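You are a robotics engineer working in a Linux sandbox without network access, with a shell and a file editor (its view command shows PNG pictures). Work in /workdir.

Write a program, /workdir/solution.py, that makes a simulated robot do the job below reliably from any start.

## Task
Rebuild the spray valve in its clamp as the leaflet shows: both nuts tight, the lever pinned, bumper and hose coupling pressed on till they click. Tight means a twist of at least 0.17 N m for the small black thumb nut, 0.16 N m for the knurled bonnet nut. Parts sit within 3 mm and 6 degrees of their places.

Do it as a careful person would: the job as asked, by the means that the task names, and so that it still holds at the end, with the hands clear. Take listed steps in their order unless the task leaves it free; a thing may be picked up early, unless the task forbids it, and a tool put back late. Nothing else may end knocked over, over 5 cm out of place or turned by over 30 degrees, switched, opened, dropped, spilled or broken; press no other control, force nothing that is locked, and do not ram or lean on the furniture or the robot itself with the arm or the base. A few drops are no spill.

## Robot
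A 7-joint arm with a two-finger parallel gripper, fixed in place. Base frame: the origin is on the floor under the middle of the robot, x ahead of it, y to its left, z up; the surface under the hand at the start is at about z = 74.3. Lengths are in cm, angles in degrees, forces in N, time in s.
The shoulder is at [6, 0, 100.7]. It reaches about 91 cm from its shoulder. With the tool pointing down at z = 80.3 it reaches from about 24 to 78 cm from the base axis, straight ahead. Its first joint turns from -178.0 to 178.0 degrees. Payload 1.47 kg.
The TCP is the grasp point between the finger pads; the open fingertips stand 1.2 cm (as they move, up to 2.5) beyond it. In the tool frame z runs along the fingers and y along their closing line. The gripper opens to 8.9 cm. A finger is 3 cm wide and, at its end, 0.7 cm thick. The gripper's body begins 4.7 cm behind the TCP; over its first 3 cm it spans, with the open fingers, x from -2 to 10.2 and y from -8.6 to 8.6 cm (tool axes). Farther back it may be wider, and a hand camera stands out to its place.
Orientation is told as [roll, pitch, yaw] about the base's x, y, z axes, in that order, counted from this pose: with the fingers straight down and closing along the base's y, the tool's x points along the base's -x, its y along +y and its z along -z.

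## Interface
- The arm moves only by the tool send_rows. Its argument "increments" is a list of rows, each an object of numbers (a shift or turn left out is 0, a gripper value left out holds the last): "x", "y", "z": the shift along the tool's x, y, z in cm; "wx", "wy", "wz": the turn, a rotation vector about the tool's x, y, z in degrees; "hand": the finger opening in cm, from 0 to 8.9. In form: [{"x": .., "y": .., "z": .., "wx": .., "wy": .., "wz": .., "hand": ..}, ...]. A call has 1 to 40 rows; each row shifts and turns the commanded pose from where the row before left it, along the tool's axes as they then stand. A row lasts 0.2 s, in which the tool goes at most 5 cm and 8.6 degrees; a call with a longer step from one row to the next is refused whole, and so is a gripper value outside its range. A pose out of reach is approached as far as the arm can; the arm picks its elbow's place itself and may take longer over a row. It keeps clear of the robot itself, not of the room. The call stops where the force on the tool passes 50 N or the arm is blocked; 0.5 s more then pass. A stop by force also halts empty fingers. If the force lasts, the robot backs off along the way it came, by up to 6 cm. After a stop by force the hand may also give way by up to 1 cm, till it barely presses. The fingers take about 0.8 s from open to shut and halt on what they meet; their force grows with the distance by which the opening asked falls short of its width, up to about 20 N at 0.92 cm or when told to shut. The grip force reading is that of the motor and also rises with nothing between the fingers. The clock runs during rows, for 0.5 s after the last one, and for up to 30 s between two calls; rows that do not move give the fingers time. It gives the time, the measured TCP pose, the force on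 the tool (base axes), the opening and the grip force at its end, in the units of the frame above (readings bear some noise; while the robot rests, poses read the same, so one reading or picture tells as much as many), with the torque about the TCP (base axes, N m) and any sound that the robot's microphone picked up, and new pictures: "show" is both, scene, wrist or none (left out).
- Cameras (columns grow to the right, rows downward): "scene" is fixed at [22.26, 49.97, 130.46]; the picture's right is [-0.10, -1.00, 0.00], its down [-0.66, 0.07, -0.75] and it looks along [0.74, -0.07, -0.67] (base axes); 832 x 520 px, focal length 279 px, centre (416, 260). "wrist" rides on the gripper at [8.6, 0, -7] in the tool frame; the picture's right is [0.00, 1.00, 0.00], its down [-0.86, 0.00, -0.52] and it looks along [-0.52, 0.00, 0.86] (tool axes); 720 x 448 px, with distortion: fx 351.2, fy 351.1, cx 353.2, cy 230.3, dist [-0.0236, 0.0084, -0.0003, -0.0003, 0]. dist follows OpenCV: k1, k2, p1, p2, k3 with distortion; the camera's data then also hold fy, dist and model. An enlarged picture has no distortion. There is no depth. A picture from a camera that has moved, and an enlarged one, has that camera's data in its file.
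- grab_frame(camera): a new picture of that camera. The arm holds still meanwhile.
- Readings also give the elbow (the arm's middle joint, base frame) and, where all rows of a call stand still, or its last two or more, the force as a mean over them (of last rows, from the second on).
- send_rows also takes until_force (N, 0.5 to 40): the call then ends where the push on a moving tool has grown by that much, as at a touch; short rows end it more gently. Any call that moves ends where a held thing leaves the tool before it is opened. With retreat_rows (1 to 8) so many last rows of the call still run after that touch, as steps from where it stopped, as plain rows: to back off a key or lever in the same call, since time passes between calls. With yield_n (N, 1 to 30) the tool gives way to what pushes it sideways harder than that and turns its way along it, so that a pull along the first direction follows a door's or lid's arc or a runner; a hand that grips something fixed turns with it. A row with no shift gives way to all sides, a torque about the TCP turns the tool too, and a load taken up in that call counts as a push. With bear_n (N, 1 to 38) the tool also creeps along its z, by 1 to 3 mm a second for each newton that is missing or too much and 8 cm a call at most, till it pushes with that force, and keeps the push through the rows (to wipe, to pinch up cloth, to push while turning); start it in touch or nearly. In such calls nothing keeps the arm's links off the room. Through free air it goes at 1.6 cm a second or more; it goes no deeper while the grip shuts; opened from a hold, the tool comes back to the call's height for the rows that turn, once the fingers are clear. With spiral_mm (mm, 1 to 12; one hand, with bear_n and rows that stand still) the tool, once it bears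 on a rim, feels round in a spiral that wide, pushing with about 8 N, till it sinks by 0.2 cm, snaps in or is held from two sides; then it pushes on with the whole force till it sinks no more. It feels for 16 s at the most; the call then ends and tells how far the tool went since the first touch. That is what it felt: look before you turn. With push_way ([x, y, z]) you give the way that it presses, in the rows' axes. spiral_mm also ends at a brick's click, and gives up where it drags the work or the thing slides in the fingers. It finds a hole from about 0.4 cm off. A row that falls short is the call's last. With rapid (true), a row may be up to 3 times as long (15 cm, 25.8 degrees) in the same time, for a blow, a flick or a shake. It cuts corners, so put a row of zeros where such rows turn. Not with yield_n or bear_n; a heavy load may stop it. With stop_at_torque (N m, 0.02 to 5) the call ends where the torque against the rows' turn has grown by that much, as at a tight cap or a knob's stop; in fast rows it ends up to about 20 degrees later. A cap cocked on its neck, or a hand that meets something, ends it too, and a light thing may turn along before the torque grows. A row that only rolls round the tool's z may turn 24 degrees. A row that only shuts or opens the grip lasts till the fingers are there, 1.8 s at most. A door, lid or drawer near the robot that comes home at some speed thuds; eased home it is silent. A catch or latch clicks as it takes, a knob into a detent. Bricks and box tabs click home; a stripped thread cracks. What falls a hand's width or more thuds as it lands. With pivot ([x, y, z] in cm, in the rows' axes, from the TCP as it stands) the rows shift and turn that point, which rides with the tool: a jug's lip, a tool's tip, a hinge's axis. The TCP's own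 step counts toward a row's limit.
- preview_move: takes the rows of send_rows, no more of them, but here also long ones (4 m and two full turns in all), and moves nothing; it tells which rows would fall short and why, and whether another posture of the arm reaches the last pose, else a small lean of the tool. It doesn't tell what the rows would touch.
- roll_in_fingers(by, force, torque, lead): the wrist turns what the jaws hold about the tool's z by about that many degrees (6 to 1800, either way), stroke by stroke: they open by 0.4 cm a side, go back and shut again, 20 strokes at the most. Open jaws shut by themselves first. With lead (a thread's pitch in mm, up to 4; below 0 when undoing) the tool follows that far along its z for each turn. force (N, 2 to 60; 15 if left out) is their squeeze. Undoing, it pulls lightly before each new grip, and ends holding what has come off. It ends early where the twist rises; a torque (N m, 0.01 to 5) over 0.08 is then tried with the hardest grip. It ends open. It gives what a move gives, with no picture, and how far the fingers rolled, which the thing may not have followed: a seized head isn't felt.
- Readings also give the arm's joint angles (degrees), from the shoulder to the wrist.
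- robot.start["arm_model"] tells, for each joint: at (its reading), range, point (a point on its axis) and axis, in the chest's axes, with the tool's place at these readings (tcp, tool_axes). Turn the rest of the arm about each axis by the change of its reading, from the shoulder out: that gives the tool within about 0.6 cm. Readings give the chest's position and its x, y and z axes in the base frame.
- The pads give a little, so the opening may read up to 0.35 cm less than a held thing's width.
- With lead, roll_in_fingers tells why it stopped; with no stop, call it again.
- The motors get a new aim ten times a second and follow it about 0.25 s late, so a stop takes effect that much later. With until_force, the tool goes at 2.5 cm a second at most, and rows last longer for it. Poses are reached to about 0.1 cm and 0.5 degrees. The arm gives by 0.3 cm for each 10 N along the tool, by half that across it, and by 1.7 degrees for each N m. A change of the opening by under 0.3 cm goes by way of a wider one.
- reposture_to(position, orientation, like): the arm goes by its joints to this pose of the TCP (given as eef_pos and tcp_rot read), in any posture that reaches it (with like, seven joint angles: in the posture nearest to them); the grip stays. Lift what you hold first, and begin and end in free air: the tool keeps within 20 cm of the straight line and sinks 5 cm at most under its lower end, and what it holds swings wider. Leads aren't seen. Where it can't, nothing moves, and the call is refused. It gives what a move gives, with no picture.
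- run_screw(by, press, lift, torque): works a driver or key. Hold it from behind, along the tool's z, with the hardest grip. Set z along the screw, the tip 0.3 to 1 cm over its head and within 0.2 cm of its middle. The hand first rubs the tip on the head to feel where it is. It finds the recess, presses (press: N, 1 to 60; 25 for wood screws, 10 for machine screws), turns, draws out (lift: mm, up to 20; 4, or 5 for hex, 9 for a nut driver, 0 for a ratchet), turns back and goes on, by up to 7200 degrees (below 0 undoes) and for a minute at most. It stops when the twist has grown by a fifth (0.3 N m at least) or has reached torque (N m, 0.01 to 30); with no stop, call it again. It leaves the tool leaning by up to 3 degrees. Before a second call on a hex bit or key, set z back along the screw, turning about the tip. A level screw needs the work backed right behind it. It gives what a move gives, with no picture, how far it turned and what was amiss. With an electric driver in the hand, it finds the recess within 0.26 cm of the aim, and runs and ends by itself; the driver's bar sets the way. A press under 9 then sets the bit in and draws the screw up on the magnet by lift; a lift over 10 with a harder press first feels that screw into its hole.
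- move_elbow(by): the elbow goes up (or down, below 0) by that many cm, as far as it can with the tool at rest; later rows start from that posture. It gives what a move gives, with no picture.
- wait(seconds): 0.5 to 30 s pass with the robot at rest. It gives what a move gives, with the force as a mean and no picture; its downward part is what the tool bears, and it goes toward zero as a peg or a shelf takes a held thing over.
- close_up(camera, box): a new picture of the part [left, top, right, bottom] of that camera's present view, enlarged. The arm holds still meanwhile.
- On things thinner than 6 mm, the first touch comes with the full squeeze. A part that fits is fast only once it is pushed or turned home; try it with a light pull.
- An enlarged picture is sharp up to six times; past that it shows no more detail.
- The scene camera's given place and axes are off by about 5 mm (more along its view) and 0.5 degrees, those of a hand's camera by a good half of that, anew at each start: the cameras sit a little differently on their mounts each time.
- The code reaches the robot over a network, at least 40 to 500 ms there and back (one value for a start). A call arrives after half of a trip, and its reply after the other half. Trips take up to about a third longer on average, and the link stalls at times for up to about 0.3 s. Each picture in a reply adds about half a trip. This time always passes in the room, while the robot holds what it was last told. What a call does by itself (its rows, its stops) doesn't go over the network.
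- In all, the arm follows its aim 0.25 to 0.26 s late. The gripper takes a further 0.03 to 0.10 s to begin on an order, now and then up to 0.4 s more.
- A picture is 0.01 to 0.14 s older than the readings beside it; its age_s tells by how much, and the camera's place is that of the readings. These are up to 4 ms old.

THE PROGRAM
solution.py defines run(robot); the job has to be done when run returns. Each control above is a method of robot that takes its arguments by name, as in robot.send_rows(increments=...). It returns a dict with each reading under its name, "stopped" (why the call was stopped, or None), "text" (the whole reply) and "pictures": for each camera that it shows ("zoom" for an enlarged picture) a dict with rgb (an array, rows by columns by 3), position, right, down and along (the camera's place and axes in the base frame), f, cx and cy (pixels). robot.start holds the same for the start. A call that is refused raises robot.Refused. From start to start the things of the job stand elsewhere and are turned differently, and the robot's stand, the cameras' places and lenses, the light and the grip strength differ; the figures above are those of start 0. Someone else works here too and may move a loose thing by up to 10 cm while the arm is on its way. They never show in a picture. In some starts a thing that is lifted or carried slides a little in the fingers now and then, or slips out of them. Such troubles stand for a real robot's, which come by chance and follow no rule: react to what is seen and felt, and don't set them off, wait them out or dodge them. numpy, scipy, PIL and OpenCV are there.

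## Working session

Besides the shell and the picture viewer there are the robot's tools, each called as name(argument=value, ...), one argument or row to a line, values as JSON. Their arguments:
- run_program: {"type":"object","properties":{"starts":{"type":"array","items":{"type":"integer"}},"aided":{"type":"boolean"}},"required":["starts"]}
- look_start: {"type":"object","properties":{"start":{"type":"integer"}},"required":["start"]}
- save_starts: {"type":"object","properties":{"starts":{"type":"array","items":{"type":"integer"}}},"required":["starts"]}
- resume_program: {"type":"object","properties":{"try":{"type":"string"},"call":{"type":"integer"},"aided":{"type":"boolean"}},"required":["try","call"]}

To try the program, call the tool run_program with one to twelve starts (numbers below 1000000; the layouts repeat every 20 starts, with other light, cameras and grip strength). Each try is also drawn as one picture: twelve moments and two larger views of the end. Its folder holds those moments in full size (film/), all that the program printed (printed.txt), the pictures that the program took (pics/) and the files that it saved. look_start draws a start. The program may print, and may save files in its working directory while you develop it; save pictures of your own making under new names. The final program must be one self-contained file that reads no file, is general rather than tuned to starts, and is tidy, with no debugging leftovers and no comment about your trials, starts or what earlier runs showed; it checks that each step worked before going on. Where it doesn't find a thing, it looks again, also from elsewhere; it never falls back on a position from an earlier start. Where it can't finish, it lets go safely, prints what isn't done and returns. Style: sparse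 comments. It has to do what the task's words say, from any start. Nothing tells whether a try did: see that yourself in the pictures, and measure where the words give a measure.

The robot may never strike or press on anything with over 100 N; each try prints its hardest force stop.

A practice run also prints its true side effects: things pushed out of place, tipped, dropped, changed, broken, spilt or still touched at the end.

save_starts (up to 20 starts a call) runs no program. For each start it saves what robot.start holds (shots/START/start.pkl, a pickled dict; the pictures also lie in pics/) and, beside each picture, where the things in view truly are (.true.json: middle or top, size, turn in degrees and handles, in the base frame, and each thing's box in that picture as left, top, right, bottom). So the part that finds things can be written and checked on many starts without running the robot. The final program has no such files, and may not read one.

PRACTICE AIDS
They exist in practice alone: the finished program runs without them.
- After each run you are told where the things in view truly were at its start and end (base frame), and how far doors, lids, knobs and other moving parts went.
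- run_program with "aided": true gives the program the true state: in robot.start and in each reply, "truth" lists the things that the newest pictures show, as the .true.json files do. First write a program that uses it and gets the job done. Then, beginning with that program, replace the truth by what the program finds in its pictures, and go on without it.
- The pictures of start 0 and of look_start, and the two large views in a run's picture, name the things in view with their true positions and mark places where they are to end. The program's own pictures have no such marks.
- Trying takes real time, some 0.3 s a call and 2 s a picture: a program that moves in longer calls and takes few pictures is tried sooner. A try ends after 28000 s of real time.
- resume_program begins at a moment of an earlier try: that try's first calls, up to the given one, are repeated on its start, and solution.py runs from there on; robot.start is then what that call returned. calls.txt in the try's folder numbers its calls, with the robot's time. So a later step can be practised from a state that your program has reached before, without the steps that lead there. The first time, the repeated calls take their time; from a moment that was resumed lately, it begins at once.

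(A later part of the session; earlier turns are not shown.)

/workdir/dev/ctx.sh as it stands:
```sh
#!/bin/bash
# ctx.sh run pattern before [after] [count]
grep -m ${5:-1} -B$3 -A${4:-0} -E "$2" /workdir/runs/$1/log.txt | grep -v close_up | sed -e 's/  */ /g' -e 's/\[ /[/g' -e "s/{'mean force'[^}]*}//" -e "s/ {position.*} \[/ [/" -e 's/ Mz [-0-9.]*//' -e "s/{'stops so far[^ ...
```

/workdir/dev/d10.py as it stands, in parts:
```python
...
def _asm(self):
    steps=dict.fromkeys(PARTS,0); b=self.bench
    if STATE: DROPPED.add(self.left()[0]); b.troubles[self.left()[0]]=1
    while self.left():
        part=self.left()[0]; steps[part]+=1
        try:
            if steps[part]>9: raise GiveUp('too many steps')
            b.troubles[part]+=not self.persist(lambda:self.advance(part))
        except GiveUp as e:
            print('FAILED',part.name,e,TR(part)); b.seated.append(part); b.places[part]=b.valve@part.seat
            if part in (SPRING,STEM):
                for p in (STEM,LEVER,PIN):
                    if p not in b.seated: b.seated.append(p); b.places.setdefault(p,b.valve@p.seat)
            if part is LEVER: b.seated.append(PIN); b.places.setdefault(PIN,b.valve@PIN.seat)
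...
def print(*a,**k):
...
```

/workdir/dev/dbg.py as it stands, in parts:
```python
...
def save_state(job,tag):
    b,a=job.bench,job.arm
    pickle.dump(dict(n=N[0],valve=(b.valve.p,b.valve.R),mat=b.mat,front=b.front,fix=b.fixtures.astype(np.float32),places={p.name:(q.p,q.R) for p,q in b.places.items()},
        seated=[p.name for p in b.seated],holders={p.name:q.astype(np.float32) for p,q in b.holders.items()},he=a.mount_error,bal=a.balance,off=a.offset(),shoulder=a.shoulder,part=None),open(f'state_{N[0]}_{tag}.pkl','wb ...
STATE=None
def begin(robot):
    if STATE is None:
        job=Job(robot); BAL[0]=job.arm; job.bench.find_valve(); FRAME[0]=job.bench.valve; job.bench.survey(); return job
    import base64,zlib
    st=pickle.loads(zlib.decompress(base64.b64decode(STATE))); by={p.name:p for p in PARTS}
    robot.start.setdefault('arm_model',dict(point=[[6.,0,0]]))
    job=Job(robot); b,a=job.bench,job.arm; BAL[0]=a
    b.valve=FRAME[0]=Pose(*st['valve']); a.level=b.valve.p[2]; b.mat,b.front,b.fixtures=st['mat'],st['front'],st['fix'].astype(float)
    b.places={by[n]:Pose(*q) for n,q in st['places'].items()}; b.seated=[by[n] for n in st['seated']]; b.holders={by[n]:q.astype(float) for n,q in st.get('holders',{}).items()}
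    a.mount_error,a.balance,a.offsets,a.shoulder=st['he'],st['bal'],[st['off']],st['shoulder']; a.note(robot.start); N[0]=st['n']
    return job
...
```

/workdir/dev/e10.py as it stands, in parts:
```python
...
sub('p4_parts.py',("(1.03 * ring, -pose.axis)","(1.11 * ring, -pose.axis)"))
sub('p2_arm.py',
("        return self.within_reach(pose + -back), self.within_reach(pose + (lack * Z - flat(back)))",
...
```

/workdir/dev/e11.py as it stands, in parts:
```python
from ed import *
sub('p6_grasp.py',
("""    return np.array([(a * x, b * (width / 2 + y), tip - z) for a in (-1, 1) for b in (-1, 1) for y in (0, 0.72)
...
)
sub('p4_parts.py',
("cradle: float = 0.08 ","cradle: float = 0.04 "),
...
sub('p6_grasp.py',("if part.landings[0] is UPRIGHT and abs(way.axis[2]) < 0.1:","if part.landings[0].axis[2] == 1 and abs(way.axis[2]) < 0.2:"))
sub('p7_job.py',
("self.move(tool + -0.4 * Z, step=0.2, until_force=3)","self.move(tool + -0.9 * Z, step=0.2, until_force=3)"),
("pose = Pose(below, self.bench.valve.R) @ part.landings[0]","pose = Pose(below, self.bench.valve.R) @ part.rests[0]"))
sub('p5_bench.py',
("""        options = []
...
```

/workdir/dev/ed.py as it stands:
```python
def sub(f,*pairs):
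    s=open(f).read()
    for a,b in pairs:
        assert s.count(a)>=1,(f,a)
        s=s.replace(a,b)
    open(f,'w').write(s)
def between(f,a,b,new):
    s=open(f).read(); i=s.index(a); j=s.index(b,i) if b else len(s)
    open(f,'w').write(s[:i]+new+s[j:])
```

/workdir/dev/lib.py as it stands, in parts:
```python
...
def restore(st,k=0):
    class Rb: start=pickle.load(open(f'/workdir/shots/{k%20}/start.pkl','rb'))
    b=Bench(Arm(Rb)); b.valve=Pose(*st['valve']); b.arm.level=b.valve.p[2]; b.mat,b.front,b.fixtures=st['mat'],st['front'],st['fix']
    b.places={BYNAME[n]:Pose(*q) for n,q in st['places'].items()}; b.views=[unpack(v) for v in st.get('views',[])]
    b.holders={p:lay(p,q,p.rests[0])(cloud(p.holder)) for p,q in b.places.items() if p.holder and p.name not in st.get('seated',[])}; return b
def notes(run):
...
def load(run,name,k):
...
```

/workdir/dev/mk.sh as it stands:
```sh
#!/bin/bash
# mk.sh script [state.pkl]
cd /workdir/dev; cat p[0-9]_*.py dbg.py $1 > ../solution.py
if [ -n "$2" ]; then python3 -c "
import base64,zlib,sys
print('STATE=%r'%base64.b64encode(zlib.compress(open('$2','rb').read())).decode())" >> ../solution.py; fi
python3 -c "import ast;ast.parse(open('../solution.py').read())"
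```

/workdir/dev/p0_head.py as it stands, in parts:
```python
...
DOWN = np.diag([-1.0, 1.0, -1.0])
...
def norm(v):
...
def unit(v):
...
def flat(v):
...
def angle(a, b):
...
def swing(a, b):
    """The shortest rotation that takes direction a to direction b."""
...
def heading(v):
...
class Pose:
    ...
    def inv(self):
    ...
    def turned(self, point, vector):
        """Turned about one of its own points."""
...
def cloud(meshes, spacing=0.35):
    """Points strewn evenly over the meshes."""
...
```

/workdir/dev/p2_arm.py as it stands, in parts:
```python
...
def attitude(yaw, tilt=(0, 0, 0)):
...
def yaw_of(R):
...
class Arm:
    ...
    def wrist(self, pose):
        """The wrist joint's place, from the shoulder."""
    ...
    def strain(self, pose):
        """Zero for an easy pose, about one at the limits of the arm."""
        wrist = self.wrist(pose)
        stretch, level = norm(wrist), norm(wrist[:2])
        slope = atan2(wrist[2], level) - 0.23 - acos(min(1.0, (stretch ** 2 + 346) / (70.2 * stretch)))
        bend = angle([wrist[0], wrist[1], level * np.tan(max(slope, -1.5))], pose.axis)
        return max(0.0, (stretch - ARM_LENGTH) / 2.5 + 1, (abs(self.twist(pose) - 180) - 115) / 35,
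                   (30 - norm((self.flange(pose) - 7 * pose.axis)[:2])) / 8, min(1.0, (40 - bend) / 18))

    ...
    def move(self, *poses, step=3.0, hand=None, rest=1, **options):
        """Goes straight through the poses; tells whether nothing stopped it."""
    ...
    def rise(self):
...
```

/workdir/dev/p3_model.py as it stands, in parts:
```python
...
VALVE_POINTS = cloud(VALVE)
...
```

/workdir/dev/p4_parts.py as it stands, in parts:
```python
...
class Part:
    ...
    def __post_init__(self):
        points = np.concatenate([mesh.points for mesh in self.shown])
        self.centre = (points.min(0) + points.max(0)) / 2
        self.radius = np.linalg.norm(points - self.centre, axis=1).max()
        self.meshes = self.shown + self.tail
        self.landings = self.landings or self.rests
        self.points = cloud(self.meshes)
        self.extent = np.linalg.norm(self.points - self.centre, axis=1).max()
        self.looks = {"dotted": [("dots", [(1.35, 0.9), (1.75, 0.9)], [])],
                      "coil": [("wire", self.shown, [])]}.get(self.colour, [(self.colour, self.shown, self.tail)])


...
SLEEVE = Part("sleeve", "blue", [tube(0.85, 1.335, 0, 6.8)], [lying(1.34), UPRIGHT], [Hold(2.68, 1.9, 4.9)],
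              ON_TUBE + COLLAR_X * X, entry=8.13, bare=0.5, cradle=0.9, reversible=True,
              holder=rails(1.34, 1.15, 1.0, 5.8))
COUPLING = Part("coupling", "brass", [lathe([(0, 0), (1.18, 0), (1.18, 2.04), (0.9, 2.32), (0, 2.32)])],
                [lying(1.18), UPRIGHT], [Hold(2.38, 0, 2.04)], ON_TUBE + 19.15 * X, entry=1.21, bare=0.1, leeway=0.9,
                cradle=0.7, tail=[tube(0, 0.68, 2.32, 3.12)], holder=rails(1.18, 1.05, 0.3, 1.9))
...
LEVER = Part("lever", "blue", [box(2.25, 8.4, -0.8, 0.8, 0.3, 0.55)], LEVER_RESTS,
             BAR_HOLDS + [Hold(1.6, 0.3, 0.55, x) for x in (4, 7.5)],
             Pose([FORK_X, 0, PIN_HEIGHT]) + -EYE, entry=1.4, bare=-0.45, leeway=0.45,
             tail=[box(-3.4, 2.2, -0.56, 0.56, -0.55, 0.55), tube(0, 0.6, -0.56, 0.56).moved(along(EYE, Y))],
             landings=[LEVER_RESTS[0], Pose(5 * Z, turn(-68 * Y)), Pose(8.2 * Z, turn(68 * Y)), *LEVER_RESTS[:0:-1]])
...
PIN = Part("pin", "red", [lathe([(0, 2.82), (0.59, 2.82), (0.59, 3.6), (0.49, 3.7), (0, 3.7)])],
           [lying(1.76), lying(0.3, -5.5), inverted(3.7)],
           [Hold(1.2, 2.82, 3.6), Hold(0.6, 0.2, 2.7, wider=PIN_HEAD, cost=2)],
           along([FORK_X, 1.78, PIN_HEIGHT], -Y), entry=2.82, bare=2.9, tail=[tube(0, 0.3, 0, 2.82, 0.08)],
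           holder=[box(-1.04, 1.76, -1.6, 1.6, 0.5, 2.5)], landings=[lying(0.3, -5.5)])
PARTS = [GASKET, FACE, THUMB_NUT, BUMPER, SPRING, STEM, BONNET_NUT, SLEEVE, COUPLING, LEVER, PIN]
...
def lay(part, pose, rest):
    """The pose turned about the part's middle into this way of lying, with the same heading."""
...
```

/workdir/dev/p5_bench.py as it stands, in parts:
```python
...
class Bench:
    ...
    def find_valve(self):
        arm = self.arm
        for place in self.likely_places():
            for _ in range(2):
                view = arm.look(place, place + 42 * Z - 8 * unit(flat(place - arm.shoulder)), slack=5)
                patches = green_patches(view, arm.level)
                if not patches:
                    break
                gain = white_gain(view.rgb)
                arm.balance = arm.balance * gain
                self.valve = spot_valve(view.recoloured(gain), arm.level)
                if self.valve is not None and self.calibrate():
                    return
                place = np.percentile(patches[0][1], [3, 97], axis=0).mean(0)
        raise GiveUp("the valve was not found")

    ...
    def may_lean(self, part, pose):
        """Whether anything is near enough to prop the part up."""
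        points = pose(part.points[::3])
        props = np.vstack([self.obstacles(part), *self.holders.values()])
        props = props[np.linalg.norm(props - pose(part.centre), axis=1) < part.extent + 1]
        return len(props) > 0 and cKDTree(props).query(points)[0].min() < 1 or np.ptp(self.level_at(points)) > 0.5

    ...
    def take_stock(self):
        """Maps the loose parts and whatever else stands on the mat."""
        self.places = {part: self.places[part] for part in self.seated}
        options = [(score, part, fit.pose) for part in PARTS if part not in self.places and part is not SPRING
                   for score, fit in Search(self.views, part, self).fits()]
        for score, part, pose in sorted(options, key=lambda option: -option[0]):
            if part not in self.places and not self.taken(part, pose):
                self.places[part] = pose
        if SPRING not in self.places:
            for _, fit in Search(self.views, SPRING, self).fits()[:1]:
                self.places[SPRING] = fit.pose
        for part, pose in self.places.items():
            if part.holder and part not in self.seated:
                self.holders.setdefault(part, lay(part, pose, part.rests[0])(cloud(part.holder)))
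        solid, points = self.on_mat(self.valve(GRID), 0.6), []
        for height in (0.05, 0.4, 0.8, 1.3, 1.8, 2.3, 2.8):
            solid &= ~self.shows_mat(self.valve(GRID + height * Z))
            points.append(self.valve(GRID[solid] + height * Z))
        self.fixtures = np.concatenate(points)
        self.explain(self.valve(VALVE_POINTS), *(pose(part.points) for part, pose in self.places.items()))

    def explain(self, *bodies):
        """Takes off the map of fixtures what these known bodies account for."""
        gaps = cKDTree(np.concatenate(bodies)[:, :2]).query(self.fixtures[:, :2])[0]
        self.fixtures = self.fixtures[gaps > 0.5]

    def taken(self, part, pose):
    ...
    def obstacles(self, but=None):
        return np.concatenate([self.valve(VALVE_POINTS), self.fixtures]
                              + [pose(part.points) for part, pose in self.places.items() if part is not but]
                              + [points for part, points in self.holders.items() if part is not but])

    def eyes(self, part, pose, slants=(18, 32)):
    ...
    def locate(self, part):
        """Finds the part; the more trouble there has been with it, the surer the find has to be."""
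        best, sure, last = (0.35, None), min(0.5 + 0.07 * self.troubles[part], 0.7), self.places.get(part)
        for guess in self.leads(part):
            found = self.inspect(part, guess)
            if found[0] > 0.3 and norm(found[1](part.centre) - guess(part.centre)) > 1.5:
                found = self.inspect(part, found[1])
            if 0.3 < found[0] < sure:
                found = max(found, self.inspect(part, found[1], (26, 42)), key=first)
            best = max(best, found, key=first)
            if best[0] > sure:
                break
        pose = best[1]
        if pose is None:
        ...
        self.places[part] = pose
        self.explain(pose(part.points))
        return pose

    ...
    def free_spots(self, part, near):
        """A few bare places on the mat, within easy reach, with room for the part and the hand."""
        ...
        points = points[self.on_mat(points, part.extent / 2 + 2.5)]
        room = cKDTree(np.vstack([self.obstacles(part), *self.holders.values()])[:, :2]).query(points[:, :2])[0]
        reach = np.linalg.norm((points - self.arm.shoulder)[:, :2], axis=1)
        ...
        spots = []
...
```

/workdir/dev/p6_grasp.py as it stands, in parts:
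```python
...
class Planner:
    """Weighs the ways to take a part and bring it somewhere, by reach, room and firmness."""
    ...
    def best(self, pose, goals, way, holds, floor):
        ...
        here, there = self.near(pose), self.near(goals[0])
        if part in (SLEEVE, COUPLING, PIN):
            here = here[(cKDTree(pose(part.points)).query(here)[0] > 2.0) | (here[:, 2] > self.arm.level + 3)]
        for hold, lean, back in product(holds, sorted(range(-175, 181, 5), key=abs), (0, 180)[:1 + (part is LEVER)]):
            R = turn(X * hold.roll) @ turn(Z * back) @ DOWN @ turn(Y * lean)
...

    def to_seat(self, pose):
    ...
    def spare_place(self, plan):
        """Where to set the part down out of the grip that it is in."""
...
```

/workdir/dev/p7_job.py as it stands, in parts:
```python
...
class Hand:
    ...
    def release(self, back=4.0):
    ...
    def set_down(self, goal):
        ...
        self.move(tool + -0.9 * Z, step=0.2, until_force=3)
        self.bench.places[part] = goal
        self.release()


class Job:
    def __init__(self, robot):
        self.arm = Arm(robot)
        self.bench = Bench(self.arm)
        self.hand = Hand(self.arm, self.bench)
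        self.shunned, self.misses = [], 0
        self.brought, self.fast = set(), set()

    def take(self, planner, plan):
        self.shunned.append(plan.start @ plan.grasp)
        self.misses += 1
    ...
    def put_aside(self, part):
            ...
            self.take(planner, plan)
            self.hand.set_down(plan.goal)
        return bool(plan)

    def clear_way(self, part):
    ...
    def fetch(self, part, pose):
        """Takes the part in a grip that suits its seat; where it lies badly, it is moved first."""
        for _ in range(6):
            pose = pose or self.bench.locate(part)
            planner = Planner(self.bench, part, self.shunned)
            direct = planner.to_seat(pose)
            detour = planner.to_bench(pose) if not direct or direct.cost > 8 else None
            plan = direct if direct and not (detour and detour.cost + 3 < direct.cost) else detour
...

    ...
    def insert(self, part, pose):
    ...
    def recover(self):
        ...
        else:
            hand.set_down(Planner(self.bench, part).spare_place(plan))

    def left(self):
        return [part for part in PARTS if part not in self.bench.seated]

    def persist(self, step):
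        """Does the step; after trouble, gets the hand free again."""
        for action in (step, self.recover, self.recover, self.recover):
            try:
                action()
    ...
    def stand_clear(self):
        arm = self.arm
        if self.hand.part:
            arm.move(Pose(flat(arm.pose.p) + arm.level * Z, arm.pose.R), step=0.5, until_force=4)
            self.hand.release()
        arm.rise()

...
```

resume_program(
  try="042_start1104",
  call=464,
  aided=true,
)

```text
start 1104: the program ran to its end; ended at 943 s after 7 calls; force stops 1, the hardest at 50 N; side effects: none; picture: runs/043_start1104/film.png
truly, at the start (base frame, cm): face gasket middle [45.2, 42.7, 74.5], turned -53.0 degrees; spray face middle [58.4, 19.1, 74.7], turned -39.0 degrees; valve spring middle [58.6, 45.3, 75.2], turned 82.0 degrees; valve stem middle [64.4, 22.2, 75.7], turned 6.0 degrees; grip sleeve middle [71.0, 11.6, 75.6], turned 45.0 degrees; squeeze lever middle [74.1, 18.7, 74.9], turned 103.0 degrees; pivot pin middle [61.6, 14.1, 76.1], turned -45.0 degrees; small black thumb nut middle [46.4, 34.2, 74.9], turned -13.0 degrees; rubber bumper middle [53.1, 30.3, 75.5], turned 17.0 degrees; knurled bonnet nut middle [44.4, 16.6, 74.7], turned 148.0 degrees; hose coupling middle [66.4, 5.7, 75.5], turned -135.0 degrees
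truly, at the end (base frame, cm): face gasket middle [56.1, 38.4, 81.6], turned -133.0 degrees; spray face middle [60.1, 20.0, 74.7], turned -45.0 degrees; valve stem middle [61.8, 26.5, 74.8], turned -53.0 degrees; grip sleeve middle [71.0, 11.6, 75.6], turned 45.0 degrees; squeeze lever middle [74.1, 18.7, 74.9], turned 103.0 degrees; pivot pin middle [61.6, 14.1, 76.1], turned -45.0 degrees; small black thumb nut middle [53.0, 36.2, 74.9], turned -163.0 degrees; rubber bumper middle [45.9, 25.4, 75.5], turned -2.0 degrees; knurled bonnet nut middle [44.4, 16.6, 74.7], turned 148.0 degrees; hose coupling middle [66.4, 5.7, 75.5], turned -135.0 degrees
model True
[ 12.4  -2.3   6.7 122.1   0.1  59.9 -24.3] [48.82, 14.85, 95.22] [48.86 14.84 95.24]
ok [ 12.  -4.   7. 119.   0.  65. -24.] [49. 15. 98.] None
0.0 [49. 15. 98.] [ 0.  0. -1.]
0.125 [ 49.  15. 100.] [ 0.  0. -1.]
0.25 [ 50.  15. 101.] [ 0.  0. -1.]
0.375 [ 50.  16. 103.] [ 0.  0. -1.]
0.5 [ 50.  16. 104.] [ 0.  0. -1.]
0.625 [ 51.  16. 106.] [ 0.  0. -1.]
0.75 [ 51.  16. 107.] [ 0.  0. -1.]
0.875 [ 51.  16. 109.] [ 0.  0. -1.]
1.0 [ 51.  16. 110.] [-0.  0. -1.]
ok [ 12.  -3.   7. 115.   0.  68. -20.] [ 49.  15. 100.] None
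ok [ 12.  -3.   7. 111.   0.  72. -16.] [ 50.  15. 102.] None
ok [ 12.  -2.   7. 107.   0.  75. -12.] [ 50.  16. 104.] None
ok [ 12.  -1.   7. 103.   0.  78.  -8.] [ 51.  16. 106.] None
ok [12. -1.  7. 99.  0. 82. -4.] [ 51.  16. 108.] None
ok [12.  0.  8. 95.  0. 85.  0.] [ 51.  16. 110.] None
```

```bash
cd /workdir/dev; cat > d12.py <<'E'
def run(robot):
    M=robot.start['arm_model']; ch=np.array(robot.start['chest position'])
    def fk(q):
        T=Pose(ch)
        for a,b,p,w in zip(q,M['at'],M['point'],M['axis']): T=T.turned(np.array(p,float),unit(w)*(a-b))
        return T@Pose(M['tcp'],np.array(M['tool_axes']).T)
    Q=[np.array(robot.start['joint angles'])]
    def go(pose,like):
        try:
            r=robot.reposture_to(position=pose.p.tolist(),orientation=Rotation.from_matrix(pose.R@DOWN).as_euler('xyz',True).tolist(),**({'like':list(map(float,like))} if like is not None else {}))
            Q[0]=np.array(r['joint angles']); print(' ok',Q[0].round(),np.round(r['eef_pos']),r['stopped'] or ''); return True
        except robot.Refused as e: print(' refused',pose.p.round())
    def chain(goal,n):
        q=Q[0]; goal=np.array(goal,float)
        print('chain',goal,'lowest',min(fk(q+(goal-q)*t).p[2] for t in np.linspace(0,1,30)).round())
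        for t in np.linspace(0,1,n+1)[1:]:
            w=q+(goal-q)*t
            if fk(w).p[2]>88: go(fk(w),w)
    chain([92,-56,-53,139,107,-30,-143],3)
    chain([155,-55,-95,88,125,-87,-163],2)
    p=fk(Q[0]); print('same branch'); go(p+3*Z,Q[0]); print('no like'); go(p+6*Z,None)
    print('far, same branch'); go(p+[8,8,3],Q[0])
    chain([20,0,0,95,0,85,0],6)
E
./mk.sh d12.py
```

```text
(no output)
```

run_program(
  starts=[1104],
  aided=true,
)

```text
start 1104: the program ran to its end; ended at 24 s after 14 calls; force stops 0; side effects: none; picture: runs/044_start1104/film.png
truly, at the start (base frame, cm): face gasket middle [45.2, 42.7, 74.5], turned -53.0 degrees; spray face middle [58.4, 19.1, 74.7], turned -39.0 degrees; valve spring middle [58.6, 45.3, 75.2], turned 82.0 degrees; valve stem middle [64.4, 22.2, 75.7], turned 6.0 degrees; grip sleeve middle [71.0, 11.6, 75.6], turned 45.0 degrees; squeeze lever middle [74.1, 18.7, 74.9], turned 103.0 degrees; pivot pin middle [61.6, 14.1, 76.1], turned -45.0 degrees; small black thumb nut middle [46.4, 34.2, 74.9], turned -13.0 degrees; rubber bumper middle [53.1, 30.3, 75.5], turned 17.0 degrees; knurled bonnet nut middle [44.4, 16.6, 74.7], turned 148.0 degrees; hose coupling middle [66.4, 5.7, 75.5], turned -135.0 degrees
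truly, at the end (base frame, cm): face gasket middle [45.2, 42.7, 74.5], turned -53.0 degrees; spray face middle [58.4, 19.1, 74.7], turned -39.0 degrees; valve spring middle [58.6, 45.3, 75.2], turned 82.0 degrees; valve stem middle [64.4, 22.2, 75.7], turned 6.0 degrees; grip sleeve middle [71.0, 11.6, 75.6], turned 45.0 degrees; squeeze lever middle [74.1, 18.7, 74.9], turned 103.0 degrees; pivot pin middle [61.6, 14.1, 76.1], turned -45.0 degrees; small black thumb nut middle [46.4, 34.2, 74.9], turned -13.0 degrees; rubber bumper middle [53.1, 30.3, 75.5], turned 17.0 degrees; knurled bonnet nut middle [44.4, 16.6, 74.7], turned 148.0 degrees; hose coupling middle [66.4, 5.7, 75.5], turned -135.0 degrees
chain [  92.  -56.  -53.  139.  107.  -30. -143.] lowest 104.0
 refused [ 42.  13. 133.]
 ok [ 31. -56. -17. 134.  86.  13. -50.] [ 44.   2. 139.] 
 ok [  92.  -56.  -53.  139.  106.  -30. -143.] [ 49.  14. 104.] 
chain [ 155.  -55.  -95.   88.  125.  -87. -163.] lowest 95.0
 ok [ 124.  -56.  -74.  114.  115.  -59. -152.] [52. 13. 98.] 
 ok [ 155.  -58.  -92.   89.  122.  -89. -161.] [49. 15. 95.] 
same branch
 ok [ 156.  -58.  -89.   85.  122.  -94. -161.] [49. 15. 98.] 
no like
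 ok [ 19.  -4.  -0. 115.  -0.  70. -24.] [ 49.  15. 101.] 
far, same branch
 ok [ 22.  16.   2.  94.  -1.  70. -19.] [57. 23. 98.] 
chain [20.  0.  0. 95.  0. 85.  0.] lowest 98.0
 ok [ 22.  14.   2.  94.  -1.  72. -16.] [ 56.  22. 100.] 
 ok [ 22.  11.   1.  94.  -1.  75. -13.] [ 55.  21. 102.] 
 ok [21.  8.  1. 94. -0. 77. -9.] [ 54.  20. 104.] 
 ok [21.  5.  0. 95.  0. 80. -6.] [ 53.  18. 106.] 
 ok [21.  3.  0. 95. -0. 83. -3.] [ 52.  17. 108.] 
 ok [20. -0. -0. 95.  0. 85.  0.] [ 51.  16. 110.]
```

```bash
cd /workdir/dev; python3 - <<'E'
s=open('d12.py').read()
s=s[:s.index("    chain([92,")]
s=s.replace("print(' ok',Q[0].round(),np.round(r['eef_pos']),r['stopped'] or ''); return True","V[0] and print(' ok',Q[0].round(),np.round(r['eef_pos']),r['stopped'] or ''); return True").replace("print(' refused',pose.p.round())","V[0] and print(' refused',pose.p.round())").replace("        print('chain'","        0 and print('chain'")
s+='''    V=[0]
    usual=lambda p:[heading(p.p),20,0,95,0,70,180-(yaw_of(p.R)-heading(p.p))%360]
    A=[[92,-56,-53,139,107,-30,-143],[155,-55,-95,88,125,-87,-163]]
    for way in (A,A[:1],[[82,42,-39,118,-56,45,138],[120,0,-70,95,-50,80,60],[174,-59,-89,70,-64,122,-8]],[[-60,-30,50,130,-90,10,100],[-120,-55,90,100,-120,-80,150]]):
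      for trial in ('there','place21','place27','place35','mid30'):
        V[0]=0
        if abs(Q[0]-way[-1]).max()>12:
            for w in way: chain(w,4)
        if abs(Q[0]-way[-1]).max()>12: print('not reached',Q[0].round()); break
        p=fk(Q[0]); R=attitude(yaw_of(p.R))
        t={'there':Pose([58,24,95.3],attitude(-160)),'mid30':Pose([45,15,105],attitude(198))}.get(trial) or Pose([p.p[0],p.p[1],74.3+int(trial[5:])],R)
        r='like' if go(t,usual(t)) else 'free' if go(t,None) else 'NO'
        print(way[-1][0],p.p.round(),trial,r,Q[0].round())
'''
open('d12.py','w').write(s)
E
./mk.sh d12.py
```

```text
(no output)
```

run_program(
  starts=[1104],
  aided=true,
)

```text
start 1104: the program ran to its end; ended at 287 s after 164 calls; force stops 0; side effects: none; picture: runs/045_start1104/film.png
truly, at the start (base frame, cm): face gasket middle [45.2, 42.7, 74.5], turned -53.0 degrees; spray face middle [58.4, 19.1, 74.7], turned -39.0 degrees; valve spring middle [58.6, 45.3, 75.2], turned 82.0 degrees; valve stem middle [64.4, 22.2, 75.7], turned 6.0 degrees; grip sleeve middle [71.0, 11.6, 75.6], turned 45.0 degrees; squeeze lever middle [74.1, 18.7, 74.9], turned 103.0 degrees; pivot pin middle [61.6, 14.1, 76.1], turned -45.0 degrees; small black thumb nut middle [46.4, 34.2, 74.9], turned -13.0 degrees; rubber bumper middle [53.1, 30.3, 75.5], turned 17.0 degrees; knurled bonnet nut middle [44.4, 16.6, 74.7], turned 148.0 degrees; hose coupling middle [66.4, 5.7, 75.5], turned -135.0 degrees
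truly, at the end (base frame, cm): face gasket middle [45.2, 42.7, 74.5], turned -53.0 degrees; spray face middle [58.4, 19.1, 74.7], turned -39.0 degrees; valve spring middle [58.6, 45.3, 75.2], turned 82.0 degrees; valve stem middle [64.4, 22.2, 75.7], turned 6.0 degrees; grip sleeve middle [71.0, 11.6, 75.6], turned 45.0 degrees; squeeze lever middle [74.1, 18.7, 74.9], turned 103.0 degrees; pivot pin middle [61.6, 14.1, 76.1], turned -45.0 degrees; small black thumb nut middle [46.4, 34.2, 74.9], turned -13.0 degrees; rubber bumper middle [53.1, 30.3, 75.5], turned 17.0 degrees; knurled bonnet nut middle [44.4, 16.6, 74.7], turned 148.0 degrees; hose coupling middle [66.4, 5.7, 75.5], turned -135.0 degrees
155 [49. 15. 95.] there like [24. 20.  1. 93. -0. 67.  5.]
155 [49. 15. 95.] place21 like [ 32.  -2. -13. 121.  -0.  61. -24.]
155 [49. 15. 95.] place27 like [ 26.  -4.  -7. 114.  -0.  70. -24.]
155 [49. 15. 95.] place35 like [ 22.  -4.  -3. 101.  -0.  83. -25.]
155 [49. 15. 95.] mid30 like [ 22. -12.  -1. 116.  -0.  76.   3.]
92 [ 49.  14. 104.] there like [23. 20.  2. 93. -0. 67.  5.]
92 [ 49.  14. 105.] place21 like [ 31.  -2. -13. 122.  -0.  60. -24.]
92 [ 49.  14. 104.] place27 like [ 20.  -5.  -1. 115.  -0.  70. -25.]
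92 [ 49.  14. 104.] place35 like [ 19.  -5.  -1. 102.   0.  83. -24.]
92 [ 49.  14. 104.] mid30 like [ 23. -12.  -2. 116.  -0.  76.   3.]
174 [ 51.  28. 100.] there like [24. 20.  1. 93. -0. 67.  5.]
174 [ 51.  28. 100.] place21 like [ 30.  12.   2. 104.  -1.  64. -42.]
174 [ 51.  28. 100.] place27 like [ 25.  11.   8.  96.  -1.  73. -41.]
174 [ 51.  28. 100.] place35 like [ 33.  11.  -2.  83.   0.  86. -42.]
174 [ 51.  28. 100.] mid30 like [ 23. -12.  -2. 116.  -0.  76.   3.]
-120 [50.  7. 93.] there like [23. 20.  2. 93. -1. 67.  5.]
-120 [50.  7. 93.] place21 like [  5.  -3.   4. 123.   0.  60.  18.]
-120 [50.  7. 93.] place27 like [  2.  -5.   6. 115.   1.  70.  17.]
-120 [50.  7. 93.] place35 like [ 11.  -6.  -2. 102.  -0.  83.  18.]
-120 [50.  7. 93.] mid30 like [ 21. -12.  -0. 116.   0.  76.   3.]
```

```bash
cd /workdir; grep -E "# (plan|inspect|DROP|pick) (stroke )?sleeve|TROUBLE.*sleeve" runs/042_start1116/log.txt | sed 's/  */ /g' | cut -c1-160 | tail -18; W=170 dev/ctx.sh 042_start1116 'TROUBLE the fingers met something near the sleeve' 2 0 2; grep -E "# (plan|inspect|DROP|pick) spray|TROUBLE.*spray" runs/042_start1116/log.txt | sed 's/  */ /g' | cut -c1-160 | head -9
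```

```text
 # TROUBLE the fingers met something near the sleeve
 # inspect sleeve guess [ 28.5 -12.9 1.3] s0.72 [ 28.59 -12.91 1.34] tilt 90 true [ 28.52 -12.9 1.39] 90
 # plan sleeve cost 4.7 at [ 25.23 -13.42 1.34] ax [0.99 0.15 0. ] tilts 0 0 grasp [-2.12 0. 3.32] way [0. 0. 0.]
 # pick sleeve q0.58 L24.4 [0.1 0.04 0.06] [0. 0. 0.] true-fit [-0.14 -0.01 -0.13] {'tilt': 90}
 # TROUBLE the fingers met something near the sleeve
 # inspect sleeve guess [ 28.6 -12.9 1.3] s0.71 [ 28.51 -12.84 1.34] tilt 90 true [ 28.52 -12.9 1.39] 90
 # plan sleeve cost 6.1 at [ 25.15 -13.34 1.34] ax [0.99 0.15 0. ] tilts 0 0 grasp [2.12 0. 3.32] way [0. 0. 0.]
 # pick sleeve q0.77 L24.4 [-0.07 0.02 -0.05] [0. 0. 0.] true-fit [0.11 0.04 0.04] {'tilt': 90}
 # TROUBLE the fingers met something near the sleeve
 # inspect sleeve guess [ 28.5 -12.8 1.3] s0.69 [ 28.53 -12.91 1.34] tilt 90 true [ 28.52 -12.9 1.39] 90
 # inspect sleeve guess [ 28.5 -12.9 1.3] s0.79 [ 28.52 -12.89 1.34] tilt 90 true [ 28.52 -12.9 1.39] 90
 # plan stroke sleeve [ 25.32 -16.65 2.85] by [3.3 5.72 0. ] axis [-0.18 0.18 -0.97]
 # inspect sleeve guess [ 29.1 -12. 1.3] s0.70 [ 28.77 -12.1 1.34] tilt 90 true [ 28.72 -12.2 1.39] 90
 # inspect sleeve guess [ 28.8 -12.1 1.3] s0.68 [ 28.81 -12.06 1.34] tilt 90 true [ 28.72 -12.2 1.39] 90
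 # inspect sleeve guess [ 28.7 -12.1 1.4] s0.63 [ 28.79 -12.12 1.34] tilt 90 true [ 28.72 -12.2 1.39] 90
 # inspect sleeve guess [ 28.8 -12.1 1.3] s0.71 [ 28.76 -12.1 1.34] tilt 90 true [ 28.72 -12.2 1.39] 90
 # plan sleeve cost 7.7 at [ 25.38 -12.44 1.34] ax [ 0.99 0.1 -0. ] tilts 30 36 grasp [2.47 0. 4.73] way [0. 0. 0.]
 # pick sleeve q0.63 L24.4 [-0.02 0.05 -0.12] [0. 0. 0.] true-fit [0.06 0.05 0.07] {'tilt': 90}
 # pick sleeve q0.78 L24.4 [-0.07 -0.03 -0.05] [0. 0. 0.] true-fit [0.11 0.04 0.03] {'tilt': 90}
493 969.0 send {7, until_force: 5} [28.47 -12.86 4.64] -171.6 [0. -0.1] F [0.5 0.2 1.1] w 4.08 0.2 [-42, 30, -6, 107, 4, 43, 32] stopped in row 5: the force on the tool c
 # TROUBLE the fingers met something near the sleeve
--
 # pick sleeve q0.58 L24.4 [0.1 0.04 0.06] [0. 0. 0.] true-fit [-0.14 -0.01 -0.13] {'tilt': 90}
509 999.8 send {7, until_force: 5} [28.48 -12.92 4.62] 8.4 [0.1 -0.1] F [-0.6 1. 0.3] w 4.11 0.1 [-47, 30, 0, 107, 0, 43, -146] stopped in row 5: the force on the tool ch
 # TROUBLE the fingers met something near the sleeve
 # inspect spray face guess [14.8 6.8 1. ] s0.88 [14.81 6.83 0.45] tilt 0 true [14.75 6.72 0.39] 0
 # plan spray face cost 0.9 at [14.81 6.83 0. ] ax [ 0. -0. 1.] tilts 0 0 grasp [0. 0. 2.5] way [0. 0. 0.]
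 # pick spray face q0.00 L0.0 [0. 0. 0.] [0. 0. 0.] true-fit [-5.19 1.25 -0.07] {'tilt': 0}
 # TROUBLE the spray face is no longer where it was
 # inspect spray face guess [14.8 6.8 0.9] s0.00 None None true [17.85 11.22 0.39] 0
 # inspect spray face guess [18.1 11.2 1. ] s0.60 [17.93 11.3 0.45] tilt 0 true [17.85 11.22 0.39] 0
 # plan spray face cost 1.3 at [17.93 11.3 0. ] ax [0. 0. 1.] tilts 0 0 grasp [0. 0. 2.5] way [0. 0. 0.]
 # pick spray face q1.00 L10.8 [ 0.02 -0.01 -0. ] [0. 0. 0.] true-fit [-0.04 0.12 -0.06] {'tilt': 0}
 # DROP spray face [ 1.4 0.8 16.4]
```

```bash
cd /workdir/dev; python3 - <<'E'
from ed import *
sub('p4_parts.py',("""        self.points = cloud(self.meshes)
""","""        self.points = cloud(self.meshes)
        self.holder_points = cloud(self.holder) if self.holder else None
"""))
sub('p5_bench.py',("np.vstack([self.obstacles(part), *self.holders.values()])\n","np.vstack([self.obstacles(part), *self.holder_points()])\n"),
("*self.holders.values()])[:, :2])","*self.holder_points()])[:, :2])"),
("lay(part, pose, part.rests[0])(cloud(part.holder)))","lay(part, pose, part.rests[0]))"),
("""        self.explain(self.valve(VALVE_POINTS), *(pose(part.points) for part, pose in self.places.items()))

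    def explain(self, *bodies):
        \"\"\"Takes off the map of fixtures what these known bodies account for.\"\"\"
        gaps = cKDTree(np.concatenate(bodies)[:, :2]).query(self.fixtures[:, :2])[0]
        self.fixtures = self.fixtures[gaps > 0.5]
""","""        for points in [self.valve(VALVE_POINTS)] + [pose(part.points) for part, pose in self.places.items()]:
            self.explain(points, 0.5)
        for points in self.holder_points():
            self.explain(points, 2.2)

    def explain(self, points, margin):
        \"\"\"Takes off the map of fixtures what a known body accounts for.\"\"\"
        self.fixtures = self.fixtures[cKDTree(points[:, :2]).query(self.fixtures[:, :2])[0] > margin]

    def holder_points(self, but=None):
        \"\"\"Points on each holder, but for the one that this part lies in.\"\"\"
        place = self.places.get(but)
        return [pose(part.holder_points) for part, pose in self.holders.items()
                if part is not but or place and norm(place(part.centre) - pose(part.centre)) > 0.8]
"""),
("self.explain(pose(part.points))","self.explain(pose(part.points), 0.5)"),
("""        return np.concatenate([self.valve(VALVE_POINTS), self.fixtures]
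                              + [pose(part.points) for part, pose in self.places.items() if part is not but]
                              + [points for part, points in self.holders.items() if part is not but])
""","""        return np.concatenate([self.valve(VALVE_POINTS), self.fixtures, *self.holder_points(but)]
                              + [pose(part.points) for part, pose in self.places.items() if part is not but])
"""))
sub('p6_grasp.py',("""        if part in (SLEEVE, COUPLING, PIN):
            here = here[(cKDTree(pose(part.points)).query(here)[0] > 2.0) | (here[:, 2] > self.arm.level + 3)]
""",""))
sub('p2_arm.py',("""        bend = angle([wrist[0], wrist[1], level * np.tan(max(slope, -1.5))], pose.axis)
""","""        forearm, side = [wrist[0], wrist[1], level * np.tan(max(slope, -1.5))], np.cross(Z, wrist)
        backward = np.cross(forearm, pose.axis) @ side < 0
        bend = abs(90 - angle(side, pose.axis)) if backward else angle(forearm, pose.axis)
"""))
sub('p7_job.py',("""        self.bench.places[part] = goal
        self.release()

""","""        self.bench.places[part] = goal
        self.release()

    def lower(self):
        \"\"\"Sets the part down as it is held, as near to a free spot as the arm gets in a straight line.\"\"\"
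        arm, part = self.arm, self.part
        middle = arm.pose(self.held(part.centre))
        if middle[2] > arm.level + 11:
            self.move(arm.pose + flat(self.bench.free_spots(part, middle)[0] - middle), step=1.5, until_force=8)
        self.move(Pose(flat(arm.pose.p) + arm.level * Z, arm.pose.R), step=0.5, until_force=4)
        self.bench.places[part] = arm.pose @ self.held
        self.release()

"""),
("""        else:
            hand.set_down(Planner(self.bench, part).spare_place(plan))
""","""            return
        try:
            hand.set_down(Planner(self.bench, part).spare_place(plan))
        except Trouble:
            if not hand.part:
                raise
            self.shunned += [plan.start @ plan.grasp, plan.goal @ plan.grasp]
            hand.lower()
"""),
("""        arm = self.arm
        if self.hand.part:
            arm.move(Pose(flat(arm.pose.p) + arm.level * Z, arm.pose.R), step=0.5, until_force=4)
            self.hand.release()
        arm.rise()
""","""        if self.hand.part:
            self.hand.lower()
        self.arm.rise()
"""))
sub('dbg.py',("holders={p.name:q.astype(np.float32) for p,q in b.holders.items()}","holders2={p.name:(q.p,q.R) for p,q in b.holders.items()}"),
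("b.holders={by[n]:q.astype(float) for n,q in st.get('holders',{}).items()}","b.holders={by[n]:Pose(*q) for n,q in st.get('holders2',{}).items()}"))
sub('lib.py',("lay(p,q,p.rests[0])(cloud(p.holder))","lay(p,q,p.rests[0])"))
E
export OPENBLAS_NUM_THREADS=1; rm -rf st_old; mv st st_old; python3 t4.py > t4_new.out; diff <(sed 's/ t[0-9.]*$//' t4_after.out) <(sed 's/ t[0-9.]*$//' t4_new.out) | grep '^[<>]' | sort -k2,2n -s | cut -c1-200
```

```text
< 0: 2.8 0.9 2.3 1.0 1.8 3.1 5.9(bonnet 40/40) 0.6 1.6 0.7 2.0
> 0: 2.8 0.9 2.3 1.0 1.8 3.1 6.9(bonnet 5/5) 0.6 1.6 0.7 2.0
< 5: 2.3 0.9 0.9 2.0 2.6 2.0 2.5 1.0 2.4 0.7 2.4
> 5: 2.3 0.9 0.9 2.0 2.6 2.0 2.5 1.0 2.5 0.7 2.4
< 14: 2.3 2.7 1.3 2.1 2.6 1.5 1.4 1.0 1.6 W1:3.5(lever 20/20) 1.4
> 14: 2.3 2.7 1.3 2.1 2.6 1.5 1.4 1.0 1.6 lever X 1.4
< 17: 2.0 2.4 1.5 1.1 1.8 4.0(stem 15/15) 0.9 0.5 1.1 2.4 1.5
> 17: 2.0 2.4 1.5 1.1 1.8 4.0(stem 15/15) 0.9 0.5 1.1 2.4 1.4
< 19: 5.3(gasket 17/35) 2.7 0.9 2.3 1.8 2.9 2.1 0.7 1.1 1.7 1.4
> 19: 5.3(gasket 17/35) 2.7 0.9 2.3 1.8 2.9 2.1 0.7 1.1 1.6 1.4
```

```bash
cd /workdir/dev; export OPENBLAS_NUM_THREADS=1; python3 - <<'E'
from lib import *
for d in ('st_old','st'):
    b=restore(pickle.load(open(f'{d}/14.pkl','rb')),14); V=b.valve.inv(); p=b.places[LEVER]
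    print(d,V(p.p),p.R[:,0]@b.valve.R,p.axis,len(b.fixtures))
    f=V(b.fixtures); print(np.unique(np.round(f[:,:2]/2)*2,axis=0).tolist())
    for part in PARTS[:9]: b.places[part]=b.valve@part.seat; b.seated.append(part)
    pl=Planner(b,LEVER); q=pl.to_seat(Pose(p.p,swing(p.axis,Z)@p.R)); print(q and q.cost)
E
grep -E "# (plan|inspect) lever" ../runs/041_start1014/log.txt | sed 's/  */ /g' | cut -c1-150
```

```text
st_old [15.45  10.291  0.94 ] [0.995 0.079 0.061] [ 0.076 -0.005 -0.997] 773
[[-12.0, -16.0], [-12.0, -14.0], [-12.0, -12.0], [-10.0, -16.0], [-10.0, -14.0], [-10.0, -12.0], [-8.0, -16.0], [-8.0, -14.0], [-8.0, -12.0], [20.0, -14.0], [20.0, -12.0], [22.0, -14.0], [22.0, -12.0]]
3.4666254039575524
st [15.498 10.315  0.108] [0.995 0.077 0.061] [-0.031  0.058  0.998] 389
[[-12.0, -16.0], [-12.0, -14.0], [-12.0, -12.0], [-10.0, -16.0], [-10.0, -14.0], [-10.0, -12.0], [-8.0, -16.0], [-8.0, -14.0], [-8.0, -12.0]]
None
 # inspect lever guess [20.7 10.6 1.3] s0.85 [17.44 10.37 0.57] tilt 0 true [17.5 10.35 0.57] 0
 # plan lever cost 16.0 at [15.45 10.16 0.57] ax [0. 0. 1.] tilts 50 50 grasp [-3.94 0. 2.25] way [0. 0. 0.]
 # inspect lever guess [ 14.1 -11.6 1. ] s0.85 [ 10.71 -11.79 0.67] tilt 1 true [ 10.84 -11.85 0.57] 0
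 # plan lever cost 0.8 at [ 8.72 -11.98 0.67] ax [-0. 0.02 1. ] tilts 1 0 grasp [0. 0. 2.05] way [0. 0. 0.]
```

```bash
cd /workdir/dev; export OPENBLAS_NUM_THREADS=1; cat t23.py; (time timeout 560 python3 t23.py 12 2>&1 | cut -c1-260 | tail -30)
```

```text
from lib import *
import time
from multiprocessing import Pool
EXTRA={GASKET:[],FACE:[inverted(0.9),lying(2.1)],BUMPER:[],STEM:[],SLEEVE:[],COUPLING:[inverted(3.12)],LEVER:[]}
def fall(b,part,pose):
    if part is FACE and abs(pose.axis[2])<0.9: return lay(part,pose,UPRIGHT)+Z*(b.valve.p[2]+.45-pose(part.centre)[2])
    if part is LEVER and abs(pose.R[2,0])>0.5: return lay(part,pose,LEVER_RESTS[0])+Z*(b.valve.p[2]+1-pose(part.centre)[2])
    return pose
def run(a):
    k,name,r,seed=a; part=BYNAME[name]; rest=(part.rests+EXTRA.get(part,[]))[r]
    b=restore(pickle.load(open(f'st/{k}.pkl','rb')),k); rng=np.random.default_rng([k,r,seed,len(name)])
    for p in PARTS[:PARTS.index(part)]: b.places[p]=b.valve@p.seat
    tree=cKDTree(b.obstacles(part))
    while True:
        spot=b.valve([rng.normal(7,9),rng.normal(-3,8),0])
        pose=Pose(spot,turn(Z*rng.uniform(0,360)))@rest
        pose=pose+Z*(-b.gap_under(part,pose))
        if b.holds(spot) and tree.query(pose(part.points))[0].min()>0.25 and np.ptp(b.level_at(pose(part.points)))<.1: break
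    o=[name,r,k,b.valve.inv()(pose(part.centre)).round(1)]; t=time.time(); ok=False
    for step in range(5):
        b.places[part]=pose; pl=Planner(b,part); direct=pl.to_seat(pose)
        detour=pl.to_bench(pose) if not direct or direct.cost>8 else None
        plan=direct if direct and not (detour and detour.cost+3<direct.cost) else detour
        if plan is None:
            s=pl.stroke(pose)
            if not s: o.append('NONE'); break
            pose=pose+flat(s[1].p-s[0].p)*.85; o.append('stroke')
        elif plan is direct: o.append('seat%.0f'%plan.cost); ok=True; break
        else: o.append('bench%.0f(%.0f)'%(plan.cost,angle(plan.goal.axis,Z))); pose=fall(b,part,plan.goal)
    return o+['%.0fs'%(time.time()-t),'' if ok else 'FAIL']
if __name__=='__main__':
    n=int(sys.argv[1]); names=sys.argv[2:] or list(BYNAME)
    rng=np.random.default_rng(n)
    jobs=[(int(rng.integers(20)),nm,r,s) for nm in names for r in range(len(BYNAME[nm].rests+EXTRA.get(BYNAME[nm],[]))) for s in range(n)]
    for o in Pool(2).imap(run,jobs): print(*o,flush=True)
bonnet nut 0 9 [14.4 -6.3  0.7] seat1 1s 
bonnet nut 0 13 [ -0.4 -12.    0.7] seat2 1s 
bonnet nut 1 14 [-6.3 -4.2  1.4] bench0(90) seat7 2s 
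bonnet nut 1 1 [ 12.5 -11.5   1.4] bench1(90) seat9 2s 
bonnet nut 1 13 [-7.5 -5.5  1.4] seat17 0s 
bonnet nut 1 17 [-5.  -3.1  1.4] bench1(90) seat8 2s 
bonnet nut 1 3 [ -3.5 -16.6   1.4] seat11 1s 
bonnet nut 1 13 [16.8 -2.   1.4] seat7 0s 
bonnet nut 1 5 [2.6 5.3 1.4] bench3(90) seat8 3s 
bonnet nut 1 15 [-6.1 -2.9  1.4] seat11 1s 
bonnet nut 1 5 [ 11.4 -11.7   1.4] seat9 1s 
bonnet nut 1 12 [-4.4 -5.6  1.4] bench10(90) seat7 2s 
bonnet nut 1 5 [1.9 5.7 1.4] bench1(90) seat9 2s 
bonnet nut 1 9 [ 4.4 -5.   1.4] seat11 1s 
bonnet nut 2 14 [14.8 -1.2  0.7] bench8(90) seat7 2s 
bonnet nut 2 3 [16.2  6.9  0.7] bench1(180) bench6(90) seat7 7s 
bonnet nut 2 3 [17.  15.8  0.4] NONE 24s FAIL
bonnet nut 2 18 [ 6.2 -5.9  0.7] bench6(90) seat7 2s 
bonnet nut 2 15 [-4.  -6.1  0.7] bench6(90) seat7 1s 
bonnet nut 2 2 [17.4 -0.7  0.7] bench10(90) seat8 2s 
bonnet nut 2 11 [-0.9 -4.7  0.7] bench6(90) seat7 1s 
bonnet nut 2 10 [-4.4  2.   0.7] bench7(90) seat8 2s 
bonnet nut 2 8 [17.6  3.   0.7] bench6(180) bench6(90) seat7 6s 
bonnet nut 2 2 [-7.3  3.7  0.7] bench8(90) seat9 2s 
bonnet nut 2 8 [  4.7 -12.2   0.7] bench6(90) seat7 1s 
bonnet nut 2 2 [ 7.3 -9.9  0.7] bench8(90) seat9 2s 
sleeve 0 12 [  3.1 -10.7   1.3] seat2 1s 
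sleeve 0 13 [-7.2  8.1  1.3] seat1 0s 
sleeve 0 9 [  7.5 -11.7   1.3] seat1 0s 
sleeve 0 17 [ 38.5 -11.2   1. ] seat0 0s 
real	9m20.020s
user	0m0.745s
sys	0m0.146s
```

```bash
cd /workdir/dev; export OPENBLAS_NUM_THREADS=1; python3 t23.py 8 > t23_new.out 2>&1; wc -l t23_new.out; grep FAIL t23_new.out | cut -c1-140; grep -c -E "stroke" t23_new.out
```

```text
Still running in the background as job /tmp/bash_jobs.1000/aa3085c404f8 (pid 8930).
```

```bash
cat /tmp/bash_jobs.1000/aa3085c404f8/stdout
```

```text
224 t23_new.out
gasket 1 12 [ 0.2 15.2  1.8] NONE 22s FAIL
gasket 1 17 [10.2  6.7  2.1] stroke stroke stroke stroke stroke 41s FAIL
gasket 1 8 [16.4  1.9  2.1] NONE 16s FAIL
thumb nut 1 17 [14.4 -4.6  1.2] bench3(90) bench1(90) bench1(90) bench1(90) bench1(90) 10s FAIL
spring 0 17 [12.2 -0.3  0.8] NONE 53s FAIL
spring 1 2 [-0.1  0.2  0.6] NONE 36s FAIL
stem 0 6 [10.3 16.3  1.1] NONE 35s FAIL
bonnet nut 1 4 [5.9 5.2 1.4] stroke stroke stroke stroke stroke 142s FAIL
coupling 0 12 [7.7 6.6 1.2] stroke stroke NONE 89s FAIL
coupling 0 17 [12.8  1.5  1.2] NONE 38s FAIL
lever 2 12 [14.5  7.9  0.8] stroke stroke stroke NONE 86s FAIL
pin 2 4 [ 6.  15.8  0.1] NONE 45s FAIL
13
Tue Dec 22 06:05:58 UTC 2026
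```

```bash
cd /workdir/dev; python3 - <<'E'
from ed import *
sub('p7_job.py',("""        for _ in range(6):
            pose = pose or""","""        moved = False
        for _ in range(6):
            pose = pose or"""),("if not direct or direct.cost > 8 else None","if not direct or direct.cost > 8 and not moved else None"),
("""                self.hand.set_down(plan.goal)
            elif not any""","""                self.hand.set_down(plan.goal)
                moved = True
            elif not any"""))
sub('t23.py',("if not direct or direct.cost>8 else None","if not direct or direct.cost>8 and not any('bench' in str(x) for x in o[4:]) else None"))
E
export OPENBLAS_NUM_THREADS=1; cat > /tmp/x.py <<'E'
import sys; sys.path.insert(0,'/workdir/dev'); sys.argv=['x']
from t23 import *
jobs=[(k,nm,1,s) for k in (17,13,3,19,9,8) for nm in ('thumb nut','bonnet nut','spring','stem') for s in (3,)]
for o in Pool(2).imap(run,jobs): print(*o,flush=True)
E
timeout 500 python3 /tmp/x.py | cut -c1-120
```

```text
thumb nut 1 17 [ -5.9 -12.3   1.2] bench17(90) seat9 2s 
bonnet nut 1 17 [-5.  -3.1  1.4] bench1(90) seat8 3s 
spring 1 17 [ 8.7 -6.   0.6] bench22(0) seat2 2s 
stem 1 17 [15.4  1.9  0.5] stroke stroke NONE 191s FAIL
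thumb nut 1 13 [14.   4.7  1.2] stroke bench5(90) seat9 15s 
bonnet nut 1 13 [17.5  6.4  1.4] bench4(90) seat7 2s 
spring 1 13 [10.  -7.1  0.6] bench13(0) seat2 1s 
stem 1 13 [-5.   7.2  0.5] bench9(99) bench12(0) seat2 3s 
thumb nut 1 3 [2.4 5.9 1.2] bench8(90) seat9 2s 
bonnet nut 1 3 [ 29.5 -13.2   1.4] bench2(90) seat11 2s 
spring 1 3 [6.  7.1 0.6] bench3(90) bench7(0) seat2 5s 
stem 1 3 [-0.5 -3.7  0.5] bench11(99) bench11(0) seat2 4s 
thumb nut 1 19 [  4.5 -12.2   1.2] seat13 1s 
bonnet nut 1 19 [6.1 7.  1.4] bench3(90) seat7 2s 
spring 1 19 [ -0.1 -15.    0.6] bench7(0) seat3 2s 
stem 1 19 [-0.8 -0.5  0.5] NONE 45s FAIL
thumb nut 1 9 [5.4 5.5 1.2] stroke stroke stroke stroke stroke 113s FAIL
bonnet nut 1 9 [13.  -7.5  1.4] bench0(90) seat11 2s 
spring 1 9 [ -3.3 -17.2   0.6] bench7(0) seat2 1s 
stem 1 9 [-8.9  7.3  0.5] bench2(99) bench19(0) seat2 3s 
thumb nut 1 8 [ 8.8 -5.2  1.2] bench8(90) seat9 2s 
bonnet nut 1 8 [23.3 -2.6  1.4] bench0(90) seat7 2s 
spring 1 8 [-1.2 -6.   0.6] bench9(0) seat2 2s 
stem 1 8 [15.1 -7.   0.5] bench13(0) seat2 1s 
```

```bash
cd /workdir/dev; sed -i 's/SALT=2/SALT=3/; s/steps\[part\]>9/steps[part]>6/' d10.py; ./mk.sh d10.py
```

```text
(no output)
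```

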